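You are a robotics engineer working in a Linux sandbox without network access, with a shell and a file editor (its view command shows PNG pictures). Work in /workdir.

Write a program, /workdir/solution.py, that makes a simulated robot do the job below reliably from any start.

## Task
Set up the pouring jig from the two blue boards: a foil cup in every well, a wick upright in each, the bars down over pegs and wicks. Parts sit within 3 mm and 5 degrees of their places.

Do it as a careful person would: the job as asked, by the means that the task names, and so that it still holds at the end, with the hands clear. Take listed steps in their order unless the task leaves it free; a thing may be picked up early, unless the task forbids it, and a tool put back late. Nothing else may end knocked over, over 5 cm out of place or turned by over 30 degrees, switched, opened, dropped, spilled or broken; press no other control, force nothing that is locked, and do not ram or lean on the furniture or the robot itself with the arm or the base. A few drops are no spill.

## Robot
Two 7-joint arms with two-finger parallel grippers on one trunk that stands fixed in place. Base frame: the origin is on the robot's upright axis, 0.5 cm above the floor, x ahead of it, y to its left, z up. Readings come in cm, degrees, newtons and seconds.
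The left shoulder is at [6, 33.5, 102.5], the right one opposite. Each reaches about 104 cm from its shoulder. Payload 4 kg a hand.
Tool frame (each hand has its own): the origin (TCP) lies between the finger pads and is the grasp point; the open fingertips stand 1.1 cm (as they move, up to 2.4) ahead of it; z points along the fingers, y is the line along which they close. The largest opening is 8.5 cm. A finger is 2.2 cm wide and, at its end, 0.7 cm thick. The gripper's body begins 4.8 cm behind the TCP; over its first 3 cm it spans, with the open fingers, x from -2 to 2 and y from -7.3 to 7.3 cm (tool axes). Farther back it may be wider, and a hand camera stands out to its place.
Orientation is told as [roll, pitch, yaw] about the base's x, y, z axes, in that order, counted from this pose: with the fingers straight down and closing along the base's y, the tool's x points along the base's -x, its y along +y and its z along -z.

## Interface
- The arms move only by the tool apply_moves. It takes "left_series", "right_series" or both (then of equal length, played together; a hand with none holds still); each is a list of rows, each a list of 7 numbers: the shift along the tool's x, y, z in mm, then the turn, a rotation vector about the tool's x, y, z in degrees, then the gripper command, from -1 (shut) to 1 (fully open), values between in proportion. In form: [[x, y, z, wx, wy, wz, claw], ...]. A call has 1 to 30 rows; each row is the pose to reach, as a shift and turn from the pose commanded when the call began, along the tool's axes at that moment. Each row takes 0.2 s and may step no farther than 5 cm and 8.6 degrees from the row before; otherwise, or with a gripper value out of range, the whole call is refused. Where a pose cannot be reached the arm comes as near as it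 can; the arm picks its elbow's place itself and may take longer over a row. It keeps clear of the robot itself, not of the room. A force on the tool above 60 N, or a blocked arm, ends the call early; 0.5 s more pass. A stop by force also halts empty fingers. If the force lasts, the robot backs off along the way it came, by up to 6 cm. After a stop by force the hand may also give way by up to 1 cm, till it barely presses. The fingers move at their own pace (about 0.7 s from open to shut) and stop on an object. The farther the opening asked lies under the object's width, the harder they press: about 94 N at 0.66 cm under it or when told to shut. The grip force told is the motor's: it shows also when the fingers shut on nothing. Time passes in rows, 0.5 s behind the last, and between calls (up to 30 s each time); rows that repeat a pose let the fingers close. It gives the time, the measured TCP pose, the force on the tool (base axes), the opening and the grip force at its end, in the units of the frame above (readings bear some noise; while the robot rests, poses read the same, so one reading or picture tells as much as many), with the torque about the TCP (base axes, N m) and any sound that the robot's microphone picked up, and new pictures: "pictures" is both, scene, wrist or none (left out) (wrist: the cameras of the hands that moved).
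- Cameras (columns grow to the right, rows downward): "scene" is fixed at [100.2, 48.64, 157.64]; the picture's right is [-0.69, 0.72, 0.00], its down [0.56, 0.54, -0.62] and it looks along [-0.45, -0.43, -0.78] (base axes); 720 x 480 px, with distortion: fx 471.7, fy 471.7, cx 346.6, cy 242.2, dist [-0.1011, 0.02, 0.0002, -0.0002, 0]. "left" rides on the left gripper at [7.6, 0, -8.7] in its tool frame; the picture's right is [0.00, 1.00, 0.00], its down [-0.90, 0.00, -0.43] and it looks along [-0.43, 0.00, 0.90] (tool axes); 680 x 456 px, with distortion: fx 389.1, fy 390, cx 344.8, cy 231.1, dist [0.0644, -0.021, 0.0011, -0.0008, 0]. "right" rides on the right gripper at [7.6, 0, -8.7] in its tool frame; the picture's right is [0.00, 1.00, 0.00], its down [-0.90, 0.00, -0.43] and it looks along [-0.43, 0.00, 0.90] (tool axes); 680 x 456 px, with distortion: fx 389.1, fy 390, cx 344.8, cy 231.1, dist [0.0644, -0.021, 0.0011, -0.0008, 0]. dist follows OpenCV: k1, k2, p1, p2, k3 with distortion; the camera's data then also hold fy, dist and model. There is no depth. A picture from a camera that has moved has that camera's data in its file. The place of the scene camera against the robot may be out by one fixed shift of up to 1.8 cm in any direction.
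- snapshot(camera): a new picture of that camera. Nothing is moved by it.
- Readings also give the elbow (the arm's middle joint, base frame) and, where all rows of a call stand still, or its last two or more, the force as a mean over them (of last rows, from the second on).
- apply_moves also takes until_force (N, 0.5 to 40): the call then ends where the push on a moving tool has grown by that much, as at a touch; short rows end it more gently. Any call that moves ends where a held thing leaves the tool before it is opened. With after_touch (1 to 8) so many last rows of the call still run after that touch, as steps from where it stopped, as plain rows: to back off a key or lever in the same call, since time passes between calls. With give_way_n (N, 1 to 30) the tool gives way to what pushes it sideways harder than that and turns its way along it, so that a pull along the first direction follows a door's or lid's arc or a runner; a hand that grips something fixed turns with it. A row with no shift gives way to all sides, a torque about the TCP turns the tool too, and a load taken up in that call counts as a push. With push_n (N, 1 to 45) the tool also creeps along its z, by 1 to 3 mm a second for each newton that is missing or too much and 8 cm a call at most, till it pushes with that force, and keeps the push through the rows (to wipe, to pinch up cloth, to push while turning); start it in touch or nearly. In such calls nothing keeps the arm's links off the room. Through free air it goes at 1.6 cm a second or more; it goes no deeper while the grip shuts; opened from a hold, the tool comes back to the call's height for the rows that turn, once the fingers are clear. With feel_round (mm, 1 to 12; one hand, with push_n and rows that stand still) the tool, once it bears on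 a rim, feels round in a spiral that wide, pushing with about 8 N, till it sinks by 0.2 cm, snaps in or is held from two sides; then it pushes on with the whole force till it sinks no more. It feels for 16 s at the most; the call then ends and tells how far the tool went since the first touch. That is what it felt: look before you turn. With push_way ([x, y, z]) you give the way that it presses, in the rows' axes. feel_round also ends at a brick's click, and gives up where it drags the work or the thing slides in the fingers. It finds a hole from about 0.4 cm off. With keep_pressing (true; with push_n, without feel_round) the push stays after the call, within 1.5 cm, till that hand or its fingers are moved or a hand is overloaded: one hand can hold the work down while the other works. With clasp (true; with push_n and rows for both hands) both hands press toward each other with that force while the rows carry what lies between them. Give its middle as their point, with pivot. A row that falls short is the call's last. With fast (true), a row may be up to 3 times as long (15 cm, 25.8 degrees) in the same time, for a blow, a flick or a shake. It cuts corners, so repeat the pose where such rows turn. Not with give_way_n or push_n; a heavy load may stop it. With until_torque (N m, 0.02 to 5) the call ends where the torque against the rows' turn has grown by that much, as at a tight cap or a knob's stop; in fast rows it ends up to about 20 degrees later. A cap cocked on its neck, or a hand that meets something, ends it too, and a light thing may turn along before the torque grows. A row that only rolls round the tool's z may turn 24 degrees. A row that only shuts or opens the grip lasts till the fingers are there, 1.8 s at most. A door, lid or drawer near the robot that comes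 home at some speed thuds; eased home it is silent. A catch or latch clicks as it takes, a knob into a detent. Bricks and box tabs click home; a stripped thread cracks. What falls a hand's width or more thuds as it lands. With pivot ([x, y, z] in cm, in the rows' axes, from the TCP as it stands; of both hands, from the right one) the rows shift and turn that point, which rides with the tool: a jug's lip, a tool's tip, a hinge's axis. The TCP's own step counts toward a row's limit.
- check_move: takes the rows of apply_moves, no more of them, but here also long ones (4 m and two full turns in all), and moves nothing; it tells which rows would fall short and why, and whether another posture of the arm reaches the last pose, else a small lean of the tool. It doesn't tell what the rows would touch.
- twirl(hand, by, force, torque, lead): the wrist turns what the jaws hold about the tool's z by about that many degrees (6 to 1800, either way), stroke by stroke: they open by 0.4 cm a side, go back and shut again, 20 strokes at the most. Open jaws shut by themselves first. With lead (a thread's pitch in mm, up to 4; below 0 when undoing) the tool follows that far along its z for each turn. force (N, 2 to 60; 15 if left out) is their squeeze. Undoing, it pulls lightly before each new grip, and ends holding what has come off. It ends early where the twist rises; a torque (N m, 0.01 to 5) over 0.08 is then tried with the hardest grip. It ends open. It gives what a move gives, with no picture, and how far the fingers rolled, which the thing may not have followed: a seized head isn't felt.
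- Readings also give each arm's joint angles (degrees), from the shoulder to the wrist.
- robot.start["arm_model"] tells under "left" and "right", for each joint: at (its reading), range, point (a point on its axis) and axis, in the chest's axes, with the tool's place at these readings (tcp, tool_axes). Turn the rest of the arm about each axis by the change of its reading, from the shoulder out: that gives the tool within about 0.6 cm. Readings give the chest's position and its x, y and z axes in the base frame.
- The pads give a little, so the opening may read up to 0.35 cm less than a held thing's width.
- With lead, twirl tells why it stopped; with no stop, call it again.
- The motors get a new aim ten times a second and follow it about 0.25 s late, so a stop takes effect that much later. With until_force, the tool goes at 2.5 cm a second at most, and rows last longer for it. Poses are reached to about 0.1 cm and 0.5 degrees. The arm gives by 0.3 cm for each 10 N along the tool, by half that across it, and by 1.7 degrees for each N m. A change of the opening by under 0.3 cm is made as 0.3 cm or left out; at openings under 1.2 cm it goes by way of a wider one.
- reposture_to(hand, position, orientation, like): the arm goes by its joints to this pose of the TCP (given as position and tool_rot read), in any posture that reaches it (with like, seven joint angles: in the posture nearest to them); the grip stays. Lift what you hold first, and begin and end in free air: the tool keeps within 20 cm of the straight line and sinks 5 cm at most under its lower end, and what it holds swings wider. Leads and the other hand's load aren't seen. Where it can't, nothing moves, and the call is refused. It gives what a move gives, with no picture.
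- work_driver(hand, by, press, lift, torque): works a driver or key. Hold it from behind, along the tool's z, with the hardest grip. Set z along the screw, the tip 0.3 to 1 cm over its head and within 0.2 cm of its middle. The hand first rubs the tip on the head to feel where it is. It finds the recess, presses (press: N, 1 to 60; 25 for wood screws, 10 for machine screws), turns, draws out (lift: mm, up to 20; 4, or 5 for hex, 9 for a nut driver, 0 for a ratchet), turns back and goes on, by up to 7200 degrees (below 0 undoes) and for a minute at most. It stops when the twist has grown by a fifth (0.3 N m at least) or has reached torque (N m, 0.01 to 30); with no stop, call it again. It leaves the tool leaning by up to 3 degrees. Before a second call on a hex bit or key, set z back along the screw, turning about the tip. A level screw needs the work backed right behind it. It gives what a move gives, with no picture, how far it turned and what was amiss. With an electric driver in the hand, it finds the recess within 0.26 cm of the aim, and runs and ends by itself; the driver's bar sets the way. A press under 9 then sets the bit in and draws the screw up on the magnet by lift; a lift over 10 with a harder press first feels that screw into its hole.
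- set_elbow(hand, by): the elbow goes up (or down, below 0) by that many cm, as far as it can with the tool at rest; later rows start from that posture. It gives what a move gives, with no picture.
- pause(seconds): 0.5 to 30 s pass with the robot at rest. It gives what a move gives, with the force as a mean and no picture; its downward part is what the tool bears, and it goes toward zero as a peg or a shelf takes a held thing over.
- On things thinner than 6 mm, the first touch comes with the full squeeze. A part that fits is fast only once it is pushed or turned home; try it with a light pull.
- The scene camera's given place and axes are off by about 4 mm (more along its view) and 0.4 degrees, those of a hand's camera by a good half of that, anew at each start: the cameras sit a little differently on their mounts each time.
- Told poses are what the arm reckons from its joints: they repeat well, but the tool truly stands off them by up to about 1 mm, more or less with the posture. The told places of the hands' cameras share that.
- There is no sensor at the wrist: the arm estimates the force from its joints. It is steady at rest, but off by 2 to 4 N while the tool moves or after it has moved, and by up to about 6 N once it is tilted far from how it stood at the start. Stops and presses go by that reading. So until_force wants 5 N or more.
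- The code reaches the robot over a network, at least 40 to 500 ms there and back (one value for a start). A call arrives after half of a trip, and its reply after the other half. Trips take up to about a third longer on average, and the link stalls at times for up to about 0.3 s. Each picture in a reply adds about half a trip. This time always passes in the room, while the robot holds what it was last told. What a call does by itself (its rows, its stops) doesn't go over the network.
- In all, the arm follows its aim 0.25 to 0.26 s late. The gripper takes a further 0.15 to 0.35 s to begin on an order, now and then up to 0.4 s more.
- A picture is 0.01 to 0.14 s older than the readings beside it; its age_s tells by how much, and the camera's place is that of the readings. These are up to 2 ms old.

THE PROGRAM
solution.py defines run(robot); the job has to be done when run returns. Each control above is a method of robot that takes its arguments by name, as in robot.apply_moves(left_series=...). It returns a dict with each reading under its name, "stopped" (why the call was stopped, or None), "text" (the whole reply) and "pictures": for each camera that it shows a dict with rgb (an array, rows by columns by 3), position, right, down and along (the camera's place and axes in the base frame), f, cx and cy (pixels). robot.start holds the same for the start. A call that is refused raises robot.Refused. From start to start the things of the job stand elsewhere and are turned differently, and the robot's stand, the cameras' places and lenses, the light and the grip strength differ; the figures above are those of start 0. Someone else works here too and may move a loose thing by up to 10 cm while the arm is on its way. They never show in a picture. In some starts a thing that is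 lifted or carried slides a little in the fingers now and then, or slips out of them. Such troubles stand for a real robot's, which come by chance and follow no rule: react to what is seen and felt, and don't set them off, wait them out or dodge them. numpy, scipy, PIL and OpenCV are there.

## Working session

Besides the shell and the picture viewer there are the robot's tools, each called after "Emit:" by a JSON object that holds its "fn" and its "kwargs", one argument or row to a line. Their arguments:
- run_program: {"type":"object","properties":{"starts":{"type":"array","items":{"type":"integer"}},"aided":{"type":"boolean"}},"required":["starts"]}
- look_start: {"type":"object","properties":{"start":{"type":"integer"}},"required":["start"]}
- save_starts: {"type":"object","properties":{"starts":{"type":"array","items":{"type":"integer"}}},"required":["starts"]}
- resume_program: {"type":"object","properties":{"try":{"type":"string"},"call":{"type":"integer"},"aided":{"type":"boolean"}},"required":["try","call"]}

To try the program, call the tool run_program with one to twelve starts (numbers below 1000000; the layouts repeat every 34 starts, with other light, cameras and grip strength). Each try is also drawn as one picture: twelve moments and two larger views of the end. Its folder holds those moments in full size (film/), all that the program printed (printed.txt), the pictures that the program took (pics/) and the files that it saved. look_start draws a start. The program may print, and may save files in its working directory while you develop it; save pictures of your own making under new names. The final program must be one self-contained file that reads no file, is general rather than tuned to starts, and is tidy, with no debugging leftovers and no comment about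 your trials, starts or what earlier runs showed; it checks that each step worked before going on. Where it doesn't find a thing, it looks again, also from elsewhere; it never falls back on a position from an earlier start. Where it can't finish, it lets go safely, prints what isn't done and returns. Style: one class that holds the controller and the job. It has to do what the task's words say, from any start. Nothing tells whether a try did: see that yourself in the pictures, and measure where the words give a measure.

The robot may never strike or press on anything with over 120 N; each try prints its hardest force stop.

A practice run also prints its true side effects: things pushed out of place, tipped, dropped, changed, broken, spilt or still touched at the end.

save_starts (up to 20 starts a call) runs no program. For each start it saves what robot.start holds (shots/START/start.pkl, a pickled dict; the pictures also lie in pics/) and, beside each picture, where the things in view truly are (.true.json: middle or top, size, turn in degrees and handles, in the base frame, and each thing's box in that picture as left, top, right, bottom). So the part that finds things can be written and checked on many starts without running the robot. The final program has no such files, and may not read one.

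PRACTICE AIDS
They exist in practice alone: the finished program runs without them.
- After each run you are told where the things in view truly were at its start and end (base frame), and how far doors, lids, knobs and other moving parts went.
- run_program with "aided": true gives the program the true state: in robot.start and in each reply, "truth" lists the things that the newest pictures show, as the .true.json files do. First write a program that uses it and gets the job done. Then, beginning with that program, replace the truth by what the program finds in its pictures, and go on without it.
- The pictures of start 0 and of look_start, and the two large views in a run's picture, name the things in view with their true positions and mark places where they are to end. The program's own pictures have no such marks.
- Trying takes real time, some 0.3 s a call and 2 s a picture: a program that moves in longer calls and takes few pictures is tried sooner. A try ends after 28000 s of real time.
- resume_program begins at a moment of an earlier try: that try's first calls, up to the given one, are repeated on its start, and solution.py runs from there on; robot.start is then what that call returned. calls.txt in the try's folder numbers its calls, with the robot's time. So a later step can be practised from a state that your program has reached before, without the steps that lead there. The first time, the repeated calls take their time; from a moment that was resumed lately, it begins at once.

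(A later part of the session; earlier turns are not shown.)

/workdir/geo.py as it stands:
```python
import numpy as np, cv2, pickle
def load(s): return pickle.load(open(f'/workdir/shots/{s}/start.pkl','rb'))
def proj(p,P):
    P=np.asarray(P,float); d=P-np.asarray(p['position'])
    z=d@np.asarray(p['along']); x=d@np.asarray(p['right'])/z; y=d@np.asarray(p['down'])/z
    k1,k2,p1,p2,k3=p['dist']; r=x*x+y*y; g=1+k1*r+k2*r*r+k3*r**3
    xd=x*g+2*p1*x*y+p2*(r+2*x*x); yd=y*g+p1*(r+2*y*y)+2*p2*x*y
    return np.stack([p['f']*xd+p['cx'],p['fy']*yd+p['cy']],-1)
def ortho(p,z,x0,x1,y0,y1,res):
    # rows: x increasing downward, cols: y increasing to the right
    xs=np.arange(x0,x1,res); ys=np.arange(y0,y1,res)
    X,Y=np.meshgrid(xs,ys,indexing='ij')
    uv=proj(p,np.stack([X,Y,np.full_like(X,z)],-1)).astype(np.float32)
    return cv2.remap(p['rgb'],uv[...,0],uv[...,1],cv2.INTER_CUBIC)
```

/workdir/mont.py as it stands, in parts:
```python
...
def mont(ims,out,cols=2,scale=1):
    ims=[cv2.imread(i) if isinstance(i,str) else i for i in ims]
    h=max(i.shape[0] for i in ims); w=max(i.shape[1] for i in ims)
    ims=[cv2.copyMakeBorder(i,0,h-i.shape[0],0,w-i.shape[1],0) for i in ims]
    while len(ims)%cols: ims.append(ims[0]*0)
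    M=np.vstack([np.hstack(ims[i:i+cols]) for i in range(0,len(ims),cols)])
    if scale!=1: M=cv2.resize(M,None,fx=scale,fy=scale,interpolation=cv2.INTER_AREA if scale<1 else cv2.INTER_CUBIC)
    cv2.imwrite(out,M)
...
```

Emit:
{"fn": "run_program", "kwargs": {
  "starts": [35,40,45,48,53,55,60,63,67,47],
  "aided": true
}}

```text
start 35: the program ran to its end; ended at 90 s after 55 calls; force stops 0; side effects: none; picture: runs/017_start35/film.png
truly, at the start (base frame, cm): pouring jig middle [67.0, 17.7, 78.6], turned -84.0 degrees; pleated foil cup middle [50.8, 53.2, 77.2], turned 169.0 degrees; pleated foil cup middle [74.0, 34.9, 77.1], turned 114.0 degrees; pleated foil cup middle [55.1, 33.7, 77.5], turned 2.0 degrees; pleated foil cup middle [61.0, 54.3, 77.3], turned 170.0 degrees; pleated foil cup middle [57.5, 43.8, 77.5], turned -144.0 degrees; pleated foil cup middle [65.5, 35.0, 77.5], turned 111.0 degrees; pleated foil cup middle [80.1, 49.1, 76.7], turned 2.0 degrees; pleated foil cup middle [69.0, 55.1, 77.4], turned -106.0 degrees; long straight wick middle [63.5, 0.6, 78.4], turned 5.0 degrees; long straight wick middle [60.3, -10.1, 78.4], turned -16.0 degrees; long straight wick middle [72.7, 4.7, 77.3], turned -174.0 degrees; long straight wick middle [67.6, -26.1, 77.6], turned 51.0 degrees; long straight wick middle [64.4, -26.4, 77.6], turned -120.0 degrees; long straight wick middle [74.7, -4.0, 78.4], turned 107.0 degrees; long straight wick middle [69.0, 0.9, 78.4], turned 121.0 degrees
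truly, at the end (base frame, cm): pouring jig middle [67.0, 17.7, 78.6], turned -84.0 degrees; pleated foil cup middle [50.8, 53.2, 77.2], turned 169.0 degrees; pleated foil cup middle [74.0, 34.9, 77.1], turned 114.0 degrees; pleated foil cup middle [55.1, 33.7, 77.5], turned 2.0 degrees; pleated foil cup middle [61.0, 54.3, 77.3], turned 170.0 degrees; pleated foil cup middle [57.5, 43.8, 77.5], turned -144.0 degrees; pleated foil cup middle [65.5, 35.0, 77.5], turned 111.0 degrees; pleated foil cup middle [80.1, 49.1, 76.7], turned 2.0 degrees; pleated foil cup middle [69.0, 55.1, 77.4], turned -106.0 degrees; long straight wick middle [63.5, 0.6, 78.4], turned 5.0 degrees; long straight wick middle [60.3, -10.1, 78.4], turned -16.0 degrees; long straight wick middle [72.7, 4.7, 77.3], turned -174.0 degrees; long straight wick middle [64.4, -26.4, 77.6], turned -120.0 degrees; long straight wick middle [74.7, -4.0, 78.4], turned 107.0 degrees; long straight wick middle [69.0, 0.9, 78.4], turned 121.0 degrees; wooden wick bar middle [68.8, -12.2, 77.9], turned 6.0 degrees
flip left t 10.9 pos [34.96, 49.95, 110.01] err [-0.04 -0.05  0.01] [-0.12  0.08  0.  ] F [0.3, 0.1, -0.3] w 8.53 gf 0.1 J [16.6, 3.2, 50.7, 94.4, -2.4, 83.9, 24.3]
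flip right t 16.1 pos [35.05, -49.96, 109.95] err [ 0.05  0.04 -0.05] [ 0.12 -0.08  0.  ] F [-1.5, -0.8, 0.3] w 8.53 gf 0.0 J [-79.2, 7.5, -54.9, 92.0, 6.0, 83.7, 33.8]

start 40: the program ran to its end; ended at 80 s after 55 calls; force stops 0; side effects: none; picture: runs/017_start40/film.png
truly, at the start (base frame, cm): pouring jig middle [65.1, -1.4, 78.3], turned -96.0 degrees; pleated foil cup middle [57.6, 37.8, 76.7], turned -92.0 degrees; pleated foil cup middle [59.1, 25.9, 77.1], turned -73.0 degrees; pleated foil cup middle [58.5, 17.1, 77.1], turned 107.0 degrees; pleated foil cup middle [65.5, 35.7, 77.0], turned -133.0 degrees; pleated foil cup middle [65.7, 25.2, 77.1], turned -4.0 degrees; pleated foil cup middle [66.4, 17.6, 77.1], turned 94.0 degrees; pleated foil cup middle [75.2, 35.7, 76.8], turned 104.0 degrees; pleated foil cup middle [73.9, 18.4, 77.1], turned 39.0 degrees; long straight wick middle [66.8, -24.6, 78.1], turned 29.0 degrees; long straight wick middle [53.4, -19.5, 78.1], turned 98.0 degrees; long straight wick middle [71.7, -19.7, 77.3], turned 163.0 degrees; long straight wick middle [51.1, -29.6, 77.3], turned -147.0 degrees; long straight wick middle [70.6, -27.4, 77.3], turned 131.0 degrees; long straight wick middle [71.8, -32.3, 75.9], turned -95.0 degrees; long straight wick middle [64.4, -27.5, 78.1], turned -158.0 degrees
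truly, at the end (base frame, cm): pouring jig middle [65.1, -1.4, 78.3], turned -96.0 degrees; pleated foil cup middle [57.6, 37.8, 76.7], turned -92.0 degrees; pleated foil cup middle [59.1, 25.9, 77.1], turned -73.0 degrees; pleated foil cup middle [58.5, 17.1, 77.1], turned 107.0 degrees; pleated foil cup middle [65.5, 35.7, 77.0], turned -133.0 degrees; pleated foil cup middle [65.7, 25.2, 77.1], turned -4.0 degrees; pleated foil cup middle [66.4, 17.6, 77.1], turned 94.0 degrees; pleated foil cup middle [75.2, 35.7, 76.8], turned 104.0 degrees; pleated foil cup middle [73.9, 18.4, 77.1], turned 39.0 degrees; long straight wick middle [53.4, -19.5, 78.1], turned 98.0 degrees; long straight wick middle [71.7, -19.7, 77.3], turned 163.0 degrees; long straight wick middle [51.1, -29.6, 77.3], turned -147.0 degrees; long straight wick middle [64.4, -27.5, 78.1], turned -158.0 degrees; wooden wick bar middle [60.7, -31.0, 77.6], turned -6.0 degrees; wooden wick bar middle [60.4, -34.3, 77.6], turned -6.0 degrees; wooden wick bar middle [60.0, -37.7, 77.6], turned -6.0 degrees
truly, parts that move: hot plate knob turns from 0 (shut) to 240 (open) degrees: 0 at the start, 0 to 0 on the way, 0 at the end
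flip left t 10.2 pos [34.93, 49.98, 110.0] err [-0.07 -0.02  0.  ] [0.13 0.18 0.1 ] F [0.1, 0.1, -1.0] w 8.52 gf 0.0 J [-80.0, 7.6, -56.2, 91.9, 6.6, 83.9, 33.3]
flip right t 15.2 pos [35.0, -50.0, 110.03] err [0.   0.   0.03] [-0.02  0.1  -0.1 ] F [-0.2, -1.0, -1.4] w 8.52 gf 0.0 J [-82.9, 8.6, -60.3, 91.7, 7.6, 84.2, 31.8]

start 45: the program ran to its end; ended at 90 s after 55 calls; force stops 0; side effects: none; picture: runs/017_start45/film.png
truly, at the start (base frame, cm): pouring jig middle [55.8, 7.0, 79.2], turned 59.0 degrees; pleated foil cup middle [50.1, 42.9, 78.0], turned 56.0 degrees; pleated foil cup middle [58.7, 43.8, 78.0], turned -122.0 degrees; pleated foil cup middle [51.6, 27.7, 78.0], turned -48.0 degrees; pleated foil cup middle [66.7, 45.1, 77.7], turned -12.0 degrees; pleated foil cup middle [58.6, 34.1, 78.0], turned -2.0 degrees; pleated foil cup middle [58.1, 27.3, 78.0], turned 21.0 degrees; pleated foil cup middle [65.4, 37.1, 78.0], turned 44.0 degrees; pleated foil cup middle [69.4, 27.1, 77.6], turned 54.0 degrees; long straight wick middle [48.1, -13.0, 79.0], turned -40.0 degrees; long straight wick middle [58.9, -13.6, 79.0], turned -97.0 degrees; long straight wick middle [56.6, -18.4, 79.0], turned -152.0 degrees; long straight wick middle [56.0, -10.0, 79.0], turned 98.0 degrees; long straight wick middle [63.0, -10.0, 79.0], turned -130.0 degrees; long straight wick middle [46.8, -35.4, 78.2], turned 24.0 degrees; long straight wick middle [65.9, -11.0, 78.2], turned 154.0 degrees
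truly, at the end (base frame, cm): pouring jig middle [55.8, 7.0, 79.2], turned 59.0 degrees; pleated foil cup middle [50.1, 42.9, 78.0], turned 56.0 degrees; pleated foil cup middle [58.7, 43.8, 78.0], turned -122.0 degrees; pleated foil cup middle [51.6, 27.7, 78.0], turned -48.0 degrees; pleated foil cup middle [66.7, 45.1, 77.7], turned -12.0 degrees; pleated foil cup middle [58.6, 34.1, 78.0], turned -2.0 degrees; pleated foil cup middle [58.1, 27.3, 78.0], turned 21.0 degrees; pleated foil cup middle [65.4, 37.1, 78.0], turned 44.0 degrees; pleated foil cup middle [69.4, 27.1, 77.6], turned 54.0 degrees; long straight wick middle [48.1, -13.0, 79.0], turned -40.0 degrees; long straight wick middle [58.9, -13.6, 79.0], turned -97.0 degrees; long straight wick middle [56.6, -18.4, 79.0], turned -152.0 degrees; long straight wick middle [56.0, -10.0, 79.0], turned 98.0 degrees; long straight wick middle [63.0, -10.0, 79.0], turned -130.0 degrees; long straight wick middle [46.8, -35.4, 78.2], turned 24.0 degrees; long straight wick middle [65.9, -11.0, 78.2], turned 154.0 degrees
flip left t 11.0 pos [35.06, 49.97, 110.0] err [ 0.06 -0.03  0.  ] [-0.12 -0.08 -0.  ] F [0.0, 0.2, 0.5] w 8.51 gf 0.1 J [-79.3, 7.4, -55.0, 92.0, 6.0, 83.7, 33.6]
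flip right t 16.9 pos [34.98, -49.98, 109.98] err [-0.02  0.02 -0.02] [ 0.1   0.02 -0.  ] F [-0.1, -1.1, 0.7] w 8.51 gf 0.1 J [-82.4, 8.5, -59.5, 91.8, 7.3, 84.1, 32.5]
short wicks (26, 22, 12, np.float64(-9.582226272147473)) 0.78 ['taken']

start 48: the program ran to its end; ended at 92 s after 55 calls; force stops 0; side effects: none; picture: runs/017_start48/film.png
truly, at the start (base frame, cm): pouring jig middle [61.9, 1.0, 79.3], turned -93.0 degrees; pleated foil cup middle [50.2, 34.7, 77.7], turned 73.0 degrees; pleated foil cup middle [68.7, 37.6, 78.0], turned -11.0 degrees; pleated foil cup middle [52.4, 17.4, 78.0], turned 176.0 degrees; pleated foil cup middle [60.0, 38.4, 77.9], turned -150.0 degrees; pleated foil cup middle [56.6, 28.5, 78.1], turned 92.0 degrees; pleated foil cup middle [60.8, 20.7, 78.1], turned 22.0 degrees; pleated foil cup middle [67.9, 30.6, 78.1], turned 45.0 degrees; pleated foil cup middle [70.9, 23.3, 78.0], turned -58.0 degrees; long straight wick middle [66.5, -20.5, 79.1], turned -36.0 degrees; long straight wick middle [63.0, -44.7, 76.9], turned -160.0 degrees; long straight wick middle [54.6, -14.0, 78.3], turned 12.0 degrees; long straight wick middle [47.6, -24.6, 76.9], turned 104.0 degrees; long straight wick middle [59.2, -13.3, 76.9], turned 171.0 degrees; long straight wick middle [63.7, -24.1, 79.1], turned -8.0 degrees; long straight wick middle [63.4, -15.8, 79.1], turned 178.0 degrees
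truly, at the end (base frame, cm): pouring jig middle [61.9, 1.0, 79.3], turned -93.0 degrees; pleated foil cup middle [50.2, 34.7, 77.7], turned 73.0 degrees; pleated foil cup middle [68.7, 37.6, 78.0], turned -11.0 degrees; pleated foil cup middle [52.4, 17.4, 78.0], turned 176.0 degrees; pleated foil cup middle [60.0, 38.4, 77.9], turned -150.0 degrees; pleated foil cup middle [56.6, 28.5, 78.1], turned 92.0 degrees; pleated foil cup middle [60.8, 20.7, 78.1], turned 22.0 degrees; pleated foil cup middle [67.9, 30.6, 78.1], turned 45.0 degrees; pleated foil cup middle [70.9, 23.3, 78.0], turned -58.0 degrees; long straight wick middle [66.5, -20.5, 79.1], turned -36.0 degrees; long straight wick middle [63.0, -44.7, 76.9], turned -160.0 degrees; long straight wick middle [54.6, -14.0, 78.3], turned 12.0 degrees; long straight wick middle [47.6, -24.6, 76.9], turned 104.0 degrees; long straight wick middle [59.2, -13.3, 76.9], turned 171.0 degrees; long straight wick middle [63.7, -24.1, 79.1], turned -8.0 degrees; long straight wick middle [63.4, -15.8, 79.1], turned 178.0 degrees
flip left t 11.5 pos [34.96, 50.01, 110.04] err [-0.04  0.01  0.04] [ 0.23  0.16 -0.1 ] F [1.6, -0.3, 1.2] w 8.53 gf 0.2 J [-80.4, 7.7, -56.8, 91.9, 6.8, 84.0, 33.3]
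flip right t 16.6 pos [35.02, -50.0, 109.99] err [ 0.02  0.   -0.01] [-0.16 -0.23 -0.  ] F [-0.3, 0.2, 0.1] w 8.53 gf 0.0 J [-81.5, 7.6, -57.7, 92.1, 6.6, 83.5, 33.1]
short wicks (26, 22, 12, np.float64(-5.816140798865376)) 1.82 ['taken']

start 53: the program ran to its end; ended at 95 s after 55 calls; force stops 0; side effects: none; picture: runs/017_start53/film.png
truly, at the start (base frame, cm): pouring jig middle [68.3, -14.5, 78.8], turned 164.0 degrees; pleated foil cup middle [66.5, 20.5, 77.6], turned -97.0 degrees; pleated foil cup middle [60.7, 10.7, 77.2], turned -130.0 degrees; pleated foil cup middle [61.9, 3.1, 77.3], turned 74.0 degrees; pleated foil cup middle [73.1, 19.7, 77.6], turned -28.0 degrees; pleated foil cup middle [80.0, 10.2, 77.6], turned 13.0 degrees; pleated foil cup middle [71.4, 6.2, 77.6], turned 18.0 degrees; pleated foil cup middle [78.2, 2.2, 77.6], turned -45.0 degrees; pleated foil cup middle [79.3, 17.0, 77.6], turned 152.0 degrees; long straight wick middle [64.0, -39.1, 78.6], turned -139.0 degrees; long straight wick middle [55.5, -47.6, 77.8], turned -164.0 degrees; long straight wick middle [68.3, -30.0, 78.6], turned 71.0 degrees; long straight wick middle [67.1, -38.9, 78.6], turned -76.0 degrees; long straight wick middle [78.2, -35.9, 76.4], turned -96.0 degrees; long straight wick middle [61.8, -31.7, 78.6], turned -49.0 degrees; long straight wick middle [72.1, -31.5, 78.6], turned -49.0 degrees
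truly, at the end (base frame, cm): pouring jig middle [68.3, -14.5, 78.8], turned 164.0 degrees; pleated foil cup middle [66.5, 20.5, 77.6], turned -97.0 degrees; pleated foil cup middle [60.7, 10.7, 77.2], turned -130.0 degrees; pleated foil cup middle [61.9, 3.1, 77.3], turned 74.0 degrees; pleated foil cup middle [73.1, 19.7, 77.6], turned -28.0 degrees; pleated foil cup middle [80.0, 10.2, 77.6], turned 13.0 degrees; pleated foil cup middle [71.4, 6.2, 77.6], turned 18.0 degrees; pleated foil cup middle [78.2, 2.2, 77.6], turned -45.0 degrees; pleated foil cup middle [79.3, 17.0, 77.6], turned 152.0 degrees; long straight wick middle [64.0, -39.1, 78.6], turned -139.0 degrees; long straight wick middle [55.5, -47.6, 77.8], turned -164.0 degrees; long straight wick middle [68.3, -30.0, 78.6], turned 71.0 degrees; long straight wick middle [67.1, -38.9, 78.6], turned -76.0 degrees; long straight wick middle [78.2, -35.9, 76.4], turned -96.0 degrees; long straight wick middle [61.8, -31.7, 78.6], turned -49.0 degrees; long straight wick middle [72.1, -31.5, 78.6], turned -49.0 degrees
flip left t 10.5 pos [34.99, 49.97, 109.99] err [-0.01 -0.03 -0.01] [-0.18  0.13  0.3 ] F [0.0, -0.7, 0.6] w 8.52 gf 0.1 J [-78.9, 7.7, -54.9, 91.7, 6.2, 84.1, 33.3]
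flip right t 15.7 pos [34.99, -49.98, 109.99] err [-0.01  0.02 -0.01] [-0.2   0.03 -0.  ] F [-0.2, 0.6, -1.4] w 8.52 gf 0.1 J [18.2, 2.9, 52.0, 94.6, -2.1, 83.5, 24.1]

start 55: the program ran to its end; ended at 81 s after 55 calls; force stops 0; side effects: none; picture: runs/017_start55/film.png
truly, at the start (base frame, cm): pouring jig middle [64.1, 5.9, 78.2], turned 89.0 degrees; pleated foil cup middle [63.2, 42.0, 77.1], turned 147.0 degrees; pleated foil cup middle [57.2, 32.2, 76.9], turned -77.0 degrees; pleated foil cup middle [61.3, 26.2, 77.1], turned -39.0 degrees; pleated foil cup middle [69.2, 44.8, 76.8], turned 176.0 degrees; pleated foil cup middle [66.7, 35.4, 77.1], turned -29.0 degrees; pleated foil cup middle [73.5, 24.5, 77.1], turned -96.0 degrees; pleated foil cup middle [73.6, 37.5, 77.1], turned 53.0 degrees; pleated foil cup middle [74.2, 30.8, 77.1], turned 76.0 degrees; long straight wick middle [73.8, -13.2, 78.0], turned -135.0 degrees; long straight wick middle [74.9, -18.1, 78.0], turned 95.0 degrees; long straight wick middle [83.6, -15.4, 75.9], turned -88.0 degrees; long straight wick middle [67.2, -13.8, 78.0], turned -1.0 degrees; long straight wick middle [77.3, -10.0, 78.0], turned -99.0 degrees; long straight wick middle [77.9, -18.1, 78.0], turned 169.0 degrees; long straight wick middle [65.1, -18.2, 78.0], turned 171.0 degrees
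truly, at the end (base frame, cm): pouring jig middle [64.1, 5.9, 78.2], turned 89.0 degrees; pleated foil cup middle [63.2, 42.0, 77.1], turned 147.0 degrees; pleated foil cup middle [57.2, 32.2, 76.9], turned -77.0 degrees; pleated foil cup middle [61.3, 26.2, 77.1], turned -39.0 degrees; pleated foil cup middle [69.2, 44.8, 76.8], turned 176.0 degrees; pleated foil cup middle [66.7, 35.4, 77.1], turned -29.0 degrees; pleated foil cup middle [73.5, 24.5, 77.1], turned -96.0 degrees; pleated foil cup middle [73.6, 37.5, 77.1], turned 53.0 degrees; pleated foil cup middle [74.2, 30.8, 77.1], turned 76.0 degrees; long straight wick middle [73.8, -13.2, 78.0], turned -135.0 degrees; long straight wick middle [74.9, -18.1, 78.0], turned 95.0 degrees; long straight wick middle [83.6, -15.4, 75.9], turned -88.0 degrees; long straight wick middle [67.2, -13.8, 78.0], turned -1.0 degrees; long straight wick middle [77.3, -10.0, 78.0], turned -99.0 degrees; long straight wick middle [77.9, -18.1, 78.0], turned 169.0 degrees; long straight wick middle [65.1, -18.2, 78.0], turned 171.0 degrees
flip left t 11.3 pos [35.0, 50.05, 109.98] err [ 0.    0.05 -0.02] [-0.21 -0.06  0.  ] F [-2.0, 1.0, -0.1] w 8.52 gf 0.1 J [-79.0, 7.6, -54.7, 91.8, 6.1, 84.0, 33.9]
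flip right t 16.3 pos [35.02, -49.98, 110.0] err [0.02 0.02 0.  ] [-0.1  -0.02 -0.1 ] F [-1.5, 0.9, -0.1] w 8.52 gf 0.1 J [-80.8, 7.8, -57.1, 92.0, 6.7, 83.8, 33.1]

start 60: the program ran to its end; ended at 83 s after 55 calls; force stops 0; side effects: none; picture: runs/017_start60/film.png
truly, at the start (base frame, cm): pouring jig middle [69.4, 7.7, 78.4], turned -87.0 degrees; pleated foil cup middle [72.7, 44.8, 77.2], turned 2.0 degrees; pleated foil cup middle [59.0, 32.7, 77.3], turned 52.0 degrees; pleated foil cup middle [55.5, 22.3, 76.9], turned -167.0 degrees; pleated foil cup middle [75.3, 33.7, 77.3], turned 130.0 degrees; pleated foil cup middle [64.0, 44.7, 77.1], turned -16.0 degrees; pleated foil cup middle [66.2, 27.2, 77.3], turned 28.0 degrees; pleated foil cup middle [56.8, 40.2, 77.3], turned 166.0 degrees; pleated foil cup middle [76.6, 24.5, 77.1], turned -79.0 degrees; long straight wick middle [63.0, -9.7, 76.1], turned -10.0 degrees; long straight wick middle [61.6, -15.6, 78.2], turned 141.0 degrees; long straight wick middle [76.2, -16.8, 78.2], turned -163.0 degrees; long straight wick middle [69.2, -22.4, 78.2], turned 161.0 degrees; long straight wick middle [76.1, -12.4, 78.2], turned -66.0 degrees; long straight wick middle [69.9, -16.4, 78.2], turned -87.0 degrees; long straight wick middle [64.6, -8.9, 76.1], turned 164.0 degrees
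truly, at the end (base frame, cm): pouring jig middle [69.4, 7.7, 78.4], turned -87.0 degrees; pleated foil cup middle [72.7, 44.8, 77.2], turned 2.0 degrees; pleated foil cup middle [59.0, 32.7, 77.3], turned 52.0 degrees; pleated foil cup middle [55.5, 22.3, 76.9], turned -167.0 degrees; pleated foil cup middle [75.3, 33.7, 77.3], turned 130.0 degrees; pleated foil cup middle [64.0, 44.7, 77.1], turned -16.0 degrees; pleated foil cup middle [66.2, 27.2, 77.3], turned 28.0 degrees; pleated foil cup middle [56.8, 40.2, 77.3], turned 166.0 degrees; pleated foil cup middle [76.6, 24.5, 77.1], turned -79.0 degrees; long straight wick middle [63.0, -9.7, 76.1], turned -10.0 degrees; long straight wick middle [61.6, -15.6, 78.2], turned 141.0 degrees; long straight wick middle [76.2, -16.8, 78.2], turned -163.0 degrees; long straight wick middle [69.2, -22.4, 78.2], turned 161.0 degrees; long straight wick middle [76.1, -12.4, 78.2], turned -66.0 degrees; long straight wick middle [69.9, -16.4, 78.2], turned -87.0 degrees; long straight wick middle [64.6, -8.9, 76.1], turned 164.0 degrees
flip left t 10.4 pos [34.99, 49.98, 110.03] err [-0.01 -0.02  0.03] [ 0.15  0.28 -0.  ] F [0.3, -1.4, 1.1] w 8.5 gf 0.0 J [-78.8, 7.6, -55.1, 91.8, 6.6, 84.1, 33.2]
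flip right t 16.1 pos [35.07, -49.95, 110.0] err [0.07 0.05 0.  ] [0.18 0.13 0.2 ] F [0.0, 0.3, 0.6] w 8.5 gf 0.0 J [-80.2, 8.0, -56.9, 91.7, 6.8, 84.1, 33.0]

start 63: the program ran to its end; ended at 89 s after 55 calls; force stops 0; side effects: none; picture: runs/017_start63/film.png
truly, at the start (base frame, cm): pouring jig middle [59.4, -0.4, 79.0], turned -6.0 degrees; pleated foil cup middle [50.7, 35.7, 77.8], turned -81.0 degrees; pleated foil cup middle [51.8, 28.9, 77.8], turned -58.0 degrees; pleated foil cup middle [51.0, 20.6, 77.8], turned -177.0 degrees; pleated foil cup middle [57.2, 36.7, 77.8], turned -12.0 degrees; pleated foil cup middle [63.1, 28.1, 77.8], turned 8.0 degrees; pleated foil cup middle [64.2, 21.2, 77.8], turned -97.0 degrees; pleated foil cup middle [64.3, 34.3, 77.8], turned 57.0 degrees; pleated foil cup middle [69.6, 28.3, 77.5], turned -70.0 degrees; long straight wick middle [52.9, -15.9, 78.0], turned -90.0 degrees; long straight wick middle [65.2, -25.7, 78.8], turned 69.0 degrees; long straight wick middle [63.0, -18.3, 78.8], turned -98.0 degrees; long straight wick middle [56.3, -26.7, 78.8], turned 140.0 degrees; long straight wick middle [54.5, -44.0, 78.0], turned -170.0 degrees; long straight wick middle [58.7, -16.1, 78.0], turned 134.0 degrees; long straight wick middle [51.8, -39.0, 78.0], turned -51.0 degrees
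truly, at the end (base frame, cm): pouring jig middle [59.4, -0.4, 79.0], turned -6.0 degrees; pleated foil cup middle [50.7, 35.7, 77.8], turned -81.0 degrees; pleated foil cup middle [51.8, 28.9, 77.8], turned -58.0 degrees; pleated foil cup middle [51.0, 20.6, 77.8], turned -177.0 degrees; pleated foil cup middle [57.2, 36.7, 77.8], turned -12.0 degrees; pleated foil cup middle [63.1, 28.1, 77.8], turned 8.0 degrees; pleated foil cup middle [64.2, 21.2, 77.8], turned -97.0 degrees; pleated foil cup middle [64.3, 34.3, 77.8], turned 57.0 degrees; pleated foil cup middle [69.6, 28.3, 77.5], turned -70.0 degrees; long straight wick middle [52.9, -15.9, 78.0], turned -90.0 degrees; long straight wick middle [65.2, -25.7, 78.8], turned 69.0 degrees; long straight wick middle [63.0, -18.3, 78.8], turned -98.0 degrees; long straight wick middle [56.3, -26.7, 78.8], turned 140.0 degrees; long straight wick middle [54.5, -44.0, 78.0], turned -170.0 degrees; long straight wick middle [58.7, -16.1, 78.0], turned 134.0 degrees; long straight wick middle [51.8, -39.0, 78.0], turned -51.0 degrees
flip left t 12.7 pos [35.02, 50.04, 109.98] err [ 0.02  0.04 -0.02] [ 0.  -0.   0.1] F [0.5, -0.5, 0.8] w 8.52 gf 0.0 J [-79.4, 7.4, -55.1, 92.1, 6.1, 83.6, 33.8]
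flip right t 18.5 pos [34.98, -50.04, 109.96] err [-0.02 -0.04 -0.04] [0.1  0.02 0.  ] F [-0.7, -1.6, -0.3] w 8.52 gf 0.0 J [-79.3, 7.6, -55.0, 91.9, 6.2, 83.8, 33.9]

start 67: the program ran to its end; ended at 88 s after 55 calls; force stops 0; side effects: none; picture: runs/017_start67/film.png
truly, at the start (base frame, cm): pouring jig middle [68.8, -2.8, 78.4], turned -91.0 degrees; pleated foil cup middle [61.4, 29.9, 77.2], turned -94.0 degrees; pleated foil cup middle [58.4, 23.6, 77.2], turned -140.0 degrees; pleated foil cup middle [60.4, 16.3, 77.2], turned -48.0 degrees; pleated foil cup middle [68.0, 29.4, 77.2], turned -25.0 degrees; pleated foil cup middle [67.5, 22.6, 77.2], turned -2.0 degrees; pleated foil cup middle [67.0, 15.8, 77.2], turned 21.0 degrees; pleated foil cup middle [78.2, 26.4, 77.0], turned 31.0 degrees; pleated foil cup middle [74.7, 16.6, 77.2], turned 79.0 degrees; long straight wick middle [56.8, -39.1, 77.4], turned -146.0 degrees; long straight wick middle [62.4, -22.1, 78.2], turned -16.0 degrees; long straight wick middle [58.7, -28.6, 78.2], turned -153.0 degrees; long straight wick middle [57.4, -46.6, 77.4], turned -114.0 degrees; long straight wick middle [56.8, -22.7, 77.4], turned -118.0 degrees; long straight wick middle [66.0, -17.3, 76.0], turned 22.0 degrees; long straight wick middle [75.0, -17.2, 76.0], turned -159.0 degrees
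truly, at the end (base frame, cm): pouring jig middle [68.8, -2.8, 78.4], turned -91.0 degrees; pleated foil cup middle [61.4, 29.9, 77.2], turned -94.0 degrees; pleated foil cup middle [58.4, 23.6, 77.2], turned -140.0 degrees; pleated foil cup middle [60.4, 16.3, 77.2], turned -48.0 degrees; pleated foil cup middle [68.0, 29.4, 77.2], turned -25.0 degrees; pleated foil cup middle [67.5, 22.6, 77.2], turned -2.0 degrees; pleated foil cup middle [67.0, 15.8, 77.2], turned 21.0 degrees; pleated foil cup middle [78.2, 26.4, 77.0], turned 31.0 degrees; pleated foil cup middle [74.7, 16.6, 77.2], turned 79.0 degrees; long straight wick middle [56.8, -39.1, 77.4], turned -146.0 degrees; long straight wick middle [62.4, -22.1, 78.2], turned -16.0 degrees; long straight wick middle [58.7, -28.6, 78.2], turned -153.0 degrees; long straight wick middle [57.4, -46.6, 77.4], turned -114.0 degrees; long straight wick middle [56.8, -22.7, 77.4], turned -118.0 degrees; long straight wick middle [66.0, -17.3, 76.0], turned 22.0 degrees; long straight wick middle [75.0, -17.2, 76.0], turned -159.0 degrees
flip left t 14.4 pos [34.96, 49.98, 110.01] err [-0.04 -0.02  0.01] [0.  0.  0.1] F [-1.3, 1.3, -0.4] w 8.51 gf 0.0 J [-79.2, 7.4, -54.9, 91.9, 6.1, 83.8, 33.8]
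flip right t 20.2 pos [34.99, -50.05, 109.98] err [-0.01 -0.05 -0.02] [ 0.12 -0.08 -0.  ] F [-2.3, 0.1, -0.3] w 8.51 gf 0.1 J [-81.4, 8.1, -57.8, 91.8, 6.8, 83.9, 33.0]

start 47: the program ran to its end; ended at 79 s after 55 calls; force stops 0; side effects: none; picture: runs/017_start47/film.png
truly, at the start (base frame, cm): pouring jig middle [70.6, 18.4, 78.1], turned -86.0 degrees; pleated foil cup middle [57.7, 55.1, 77.0], turned -62.0 degrees; pleated foil cup middle [57.3, 43.7, 77.0], turned 72.0 degrees; pleated foil cup middle [59.2, 35.3, 76.9], turned -13.0 degrees; pleated foil cup middle [64.9, 51.3, 77.0], turned -176.0 degrees; pleated foil cup middle [66.3, 45.6, 77.0], turned 1.0 degrees; pleated foil cup middle [68.3, 37.8, 77.0], turned -40.0 degrees; pleated foil cup middle [76.8, 52.3, 76.7], turned 84.0 degrees; pleated foil cup middle [75.1, 40.0, 77.0], turned -115.0 degrees; long straight wick middle [72.0, -10.6, 77.9], turned -81.0 degrees; long straight wick middle [61.0, 1.7, 77.1], turned 79.0 degrees; long straight wick middle [69.9, 2.4, 77.1], turned -135.0 degrees; long straight wick middle [60.9, -3.2, 77.1], turned -160.0 degrees; long straight wick middle [77.6, -0.8, 77.9], turned -49.0 degrees; long straight wick middle [60.8, -6.4, 77.1], turned 16.0 degrees; long straight wick middle [65.6, 3.1, 77.1], turned 177.0 degrees
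truly, at the end (base frame, cm): pouring jig middle [70.6, 18.4, 78.1], turned -86.0 degrees; pleated foil cup middle [57.7, 55.1, 77.0], turned -62.0 degrees; pleated foil cup middle [57.3, 43.7, 77.0], turned 72.0 degrees; pleated foil cup middle [59.2, 35.3, 76.9], turned -13.0 degrees; pleated foil cup middle [64.9, 51.3, 77.0], turned -176.0 degrees; pleated foil cup middle [66.3, 45.6, 77.0], turned 1.0 degrees; pleated foil cup middle [68.3, 37.8, 77.0], turned -40.0 degrees; pleated foil cup middle [76.8, 52.3, 76.7], turned 84.0 degrees; pleated foil cup middle [75.1, 40.0, 77.0], turned -115.0 degrees; long straight wick middle [72.0, -10.6, 77.9], turned -81.0 degrees; long straight wick middle [61.0, 1.7, 77.1], turned 79.0 degrees; long straight wick middle [69.9, 2.4, 77.1], turned -135.0 degrees; long straight wick middle [60.9, -3.2, 77.1], turned -160.0 degrees; long straight wick middle [77.6, -0.8, 77.9], turned -49.0 degrees; long straight wick middle [65.6, 3.1, 77.1], turned 177.0 degrees; wooden wick bar middle [73.1, -13.5, 77.4], turned -2.0 degrees
flip left t 11.7 pos [34.99, 50.06, 110.01] err [-0.01  0.06  0.01] [-0.18  0.13  0.  ] F [0.9, -1.2, 0.6] w 8.51 gf 0.0 J [77.6, -8.1, 101.6, 94.6, 7.9, 84.1, 33.4]
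flip right t 16.7 pos [35.0, -49.93, 109.99] err [ 0.    0.07 -0.01] [ 0.02 -0.1  -0.  ] F [-0.1, -1.1, 2.2] w 8.51 gf 0.0 J [-79.4, 7.4, -55.2, 92.0, 6.2, 83.8, 33.6]
short jig (22, 0, 20, 60) 3.84 ['taken']
```

```bash
cd /workdir; cat > data.py <<'E'
import pickle,glob,numpy as np
S=[35,40,45,48,53,55,60,63,67,47]
def log(s): return pickle.load(open(f'/workdir/runs/017_start{s}/log.pkl','rb'))
def things(L):
    out=[]
    for d in L:
        for t in d.get('truth',[]):
            if not any(o['name']==t['name'] and np.linalg.norm(np.subtract(o['centre'],t['centre']))<0.9 for o in out): out.append(t)
    return out
E
python3 -c "
from geo import *; from mont import mont; from data import *
from collections import Counter
ims=[]
for s in S:
  L=log(s); T=things(L); j=[t for t in T if 'jig' in t['name']][0]; z0=j['foot_top_z'][0]; print(s,Counter(t['name'] for t in T))
  O=[d['pictures'][d['cam']] for d in L if d['tag']=='over']
  a=ortho(O[0],z0+.8,40,95,0,62,0.18); b=ortho(O[1],z0+.8,40,95,-62,0,0.18)
  ims.append(np.hstack([b,a])[::-1,::-1,::-1].copy())
mont(ims,'v/r3.png',2)
"
```

```text
35 Counter({'pleated foil cup': 8, 'long straight wick': 8, 'wooden wick bar': 2, 'pouring jig': 1})
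40 Counter({'pleated foil cup': 8, 'long straight wick': 8, 'wooden wick bar': 4, 'pouring jig': 1, 'hot plate knob': 1, 'wax pan': 1})
45 Counter({'pleated foil cup': 8, 'long straight wick': 7, 'pouring jig': 1})
48 Counter({'pleated foil cup': 8, 'long straight wick': 7, 'pouring jig': 1})
53 Counter({'pleated foil cup': 8, 'long straight wick': 7, 'pouring jig': 1})
55 Counter({'pleated foil cup': 8, 'long straight wick': 7, 'pouring jig': 1})
60 Counter({'pleated foil cup': 8, 'long straight wick': 7, 'pouring jig': 1})
63 Counter({'pleated foil cup': 8, 'long straight wick': 7, 'pouring jig': 1})
67 Counter({'pleated foil cup': 8, 'long straight wick': 7, 'pouring jig': 1})
47 Counter({'pleated foil cup': 8, 'long straight wick': 8, 'pouring jig': 1, 'wooden wick bar': 1})
```

View /workdir/v/r3.png

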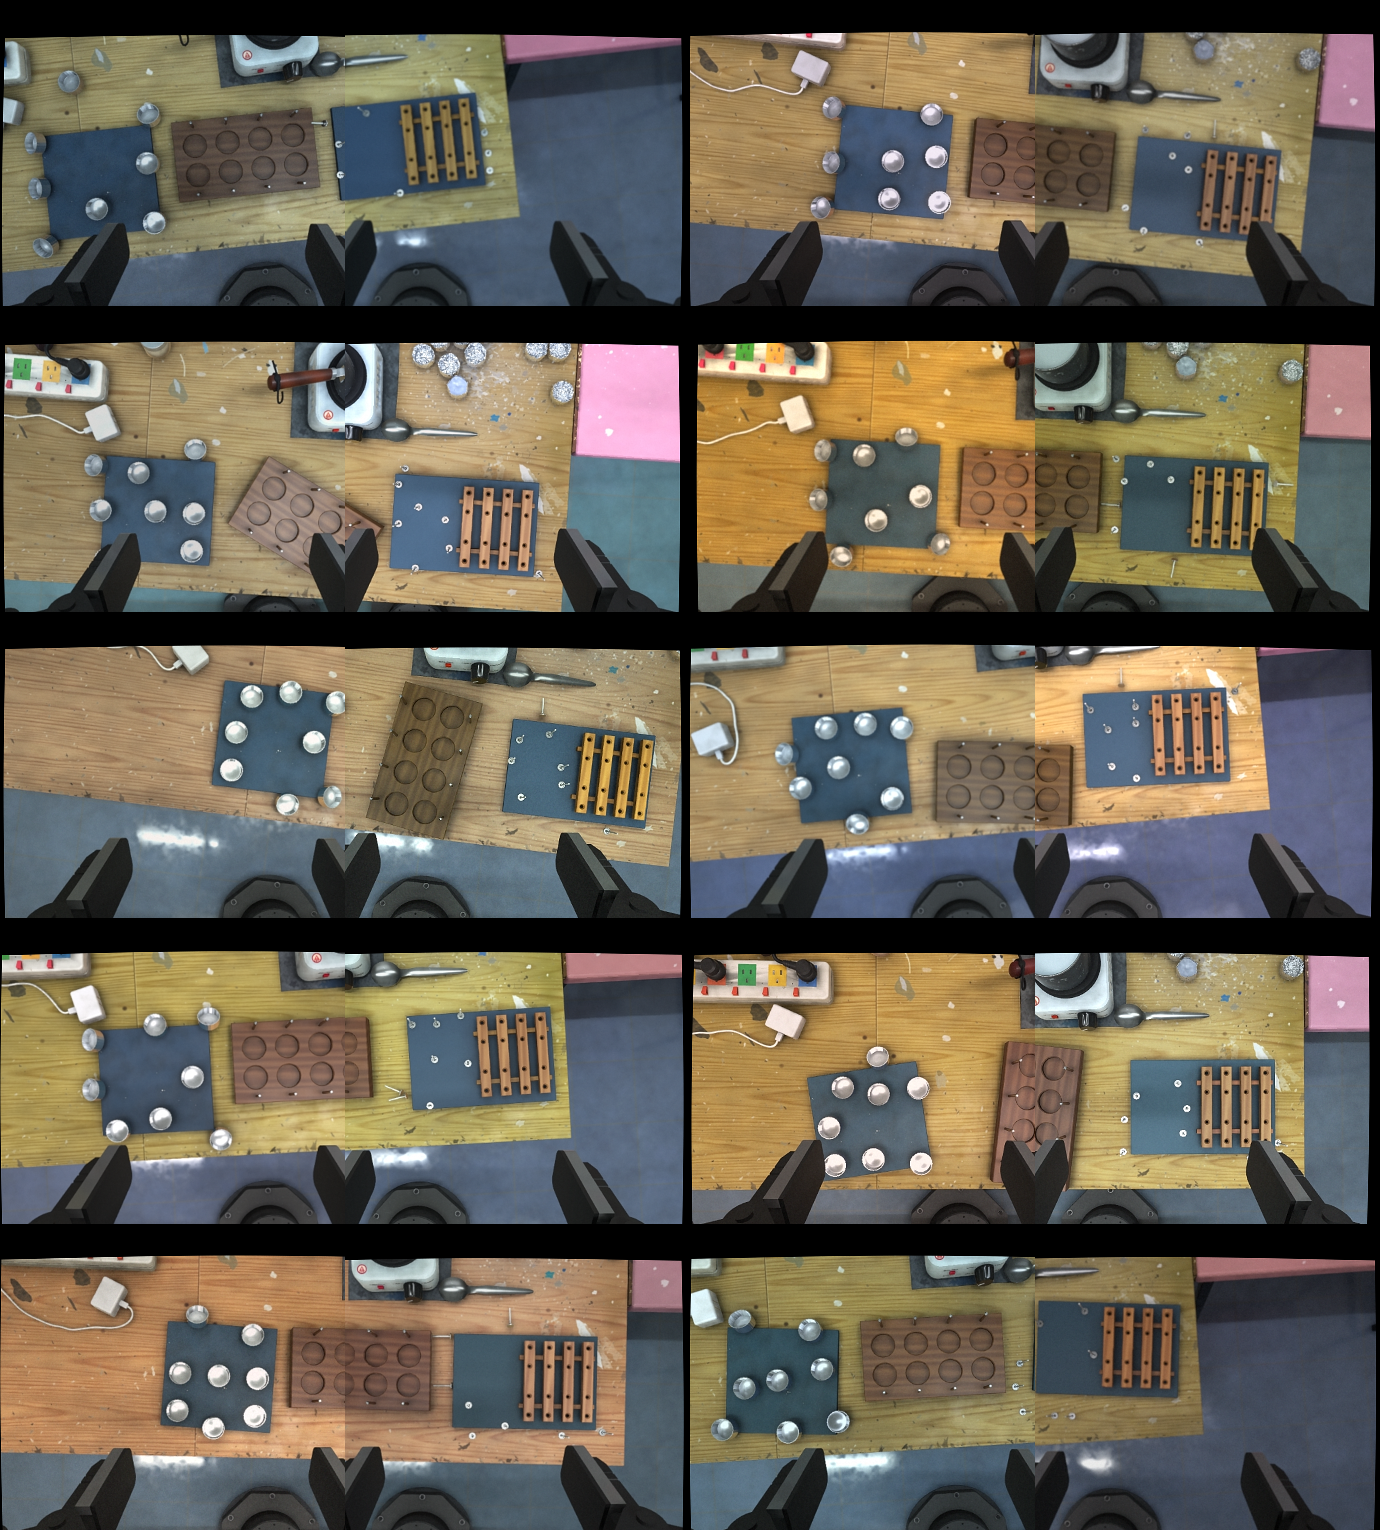

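```bash
cd /workdir; python3 -c "
from geo import *; from mont import mont; from data import *
ims=[]
for s,k in ((45,5),(45,11),(48,5),(35,11),(47,1),(53,10)):
  L=log(s); O=[d['pictures'][d['cam']] for d in L if d['tag']=='jig']
  ims.append(O[k]['rgb'][...,::-1])
mont(ims,'v/r3.png',2)
"
```

```text
(no output)
```

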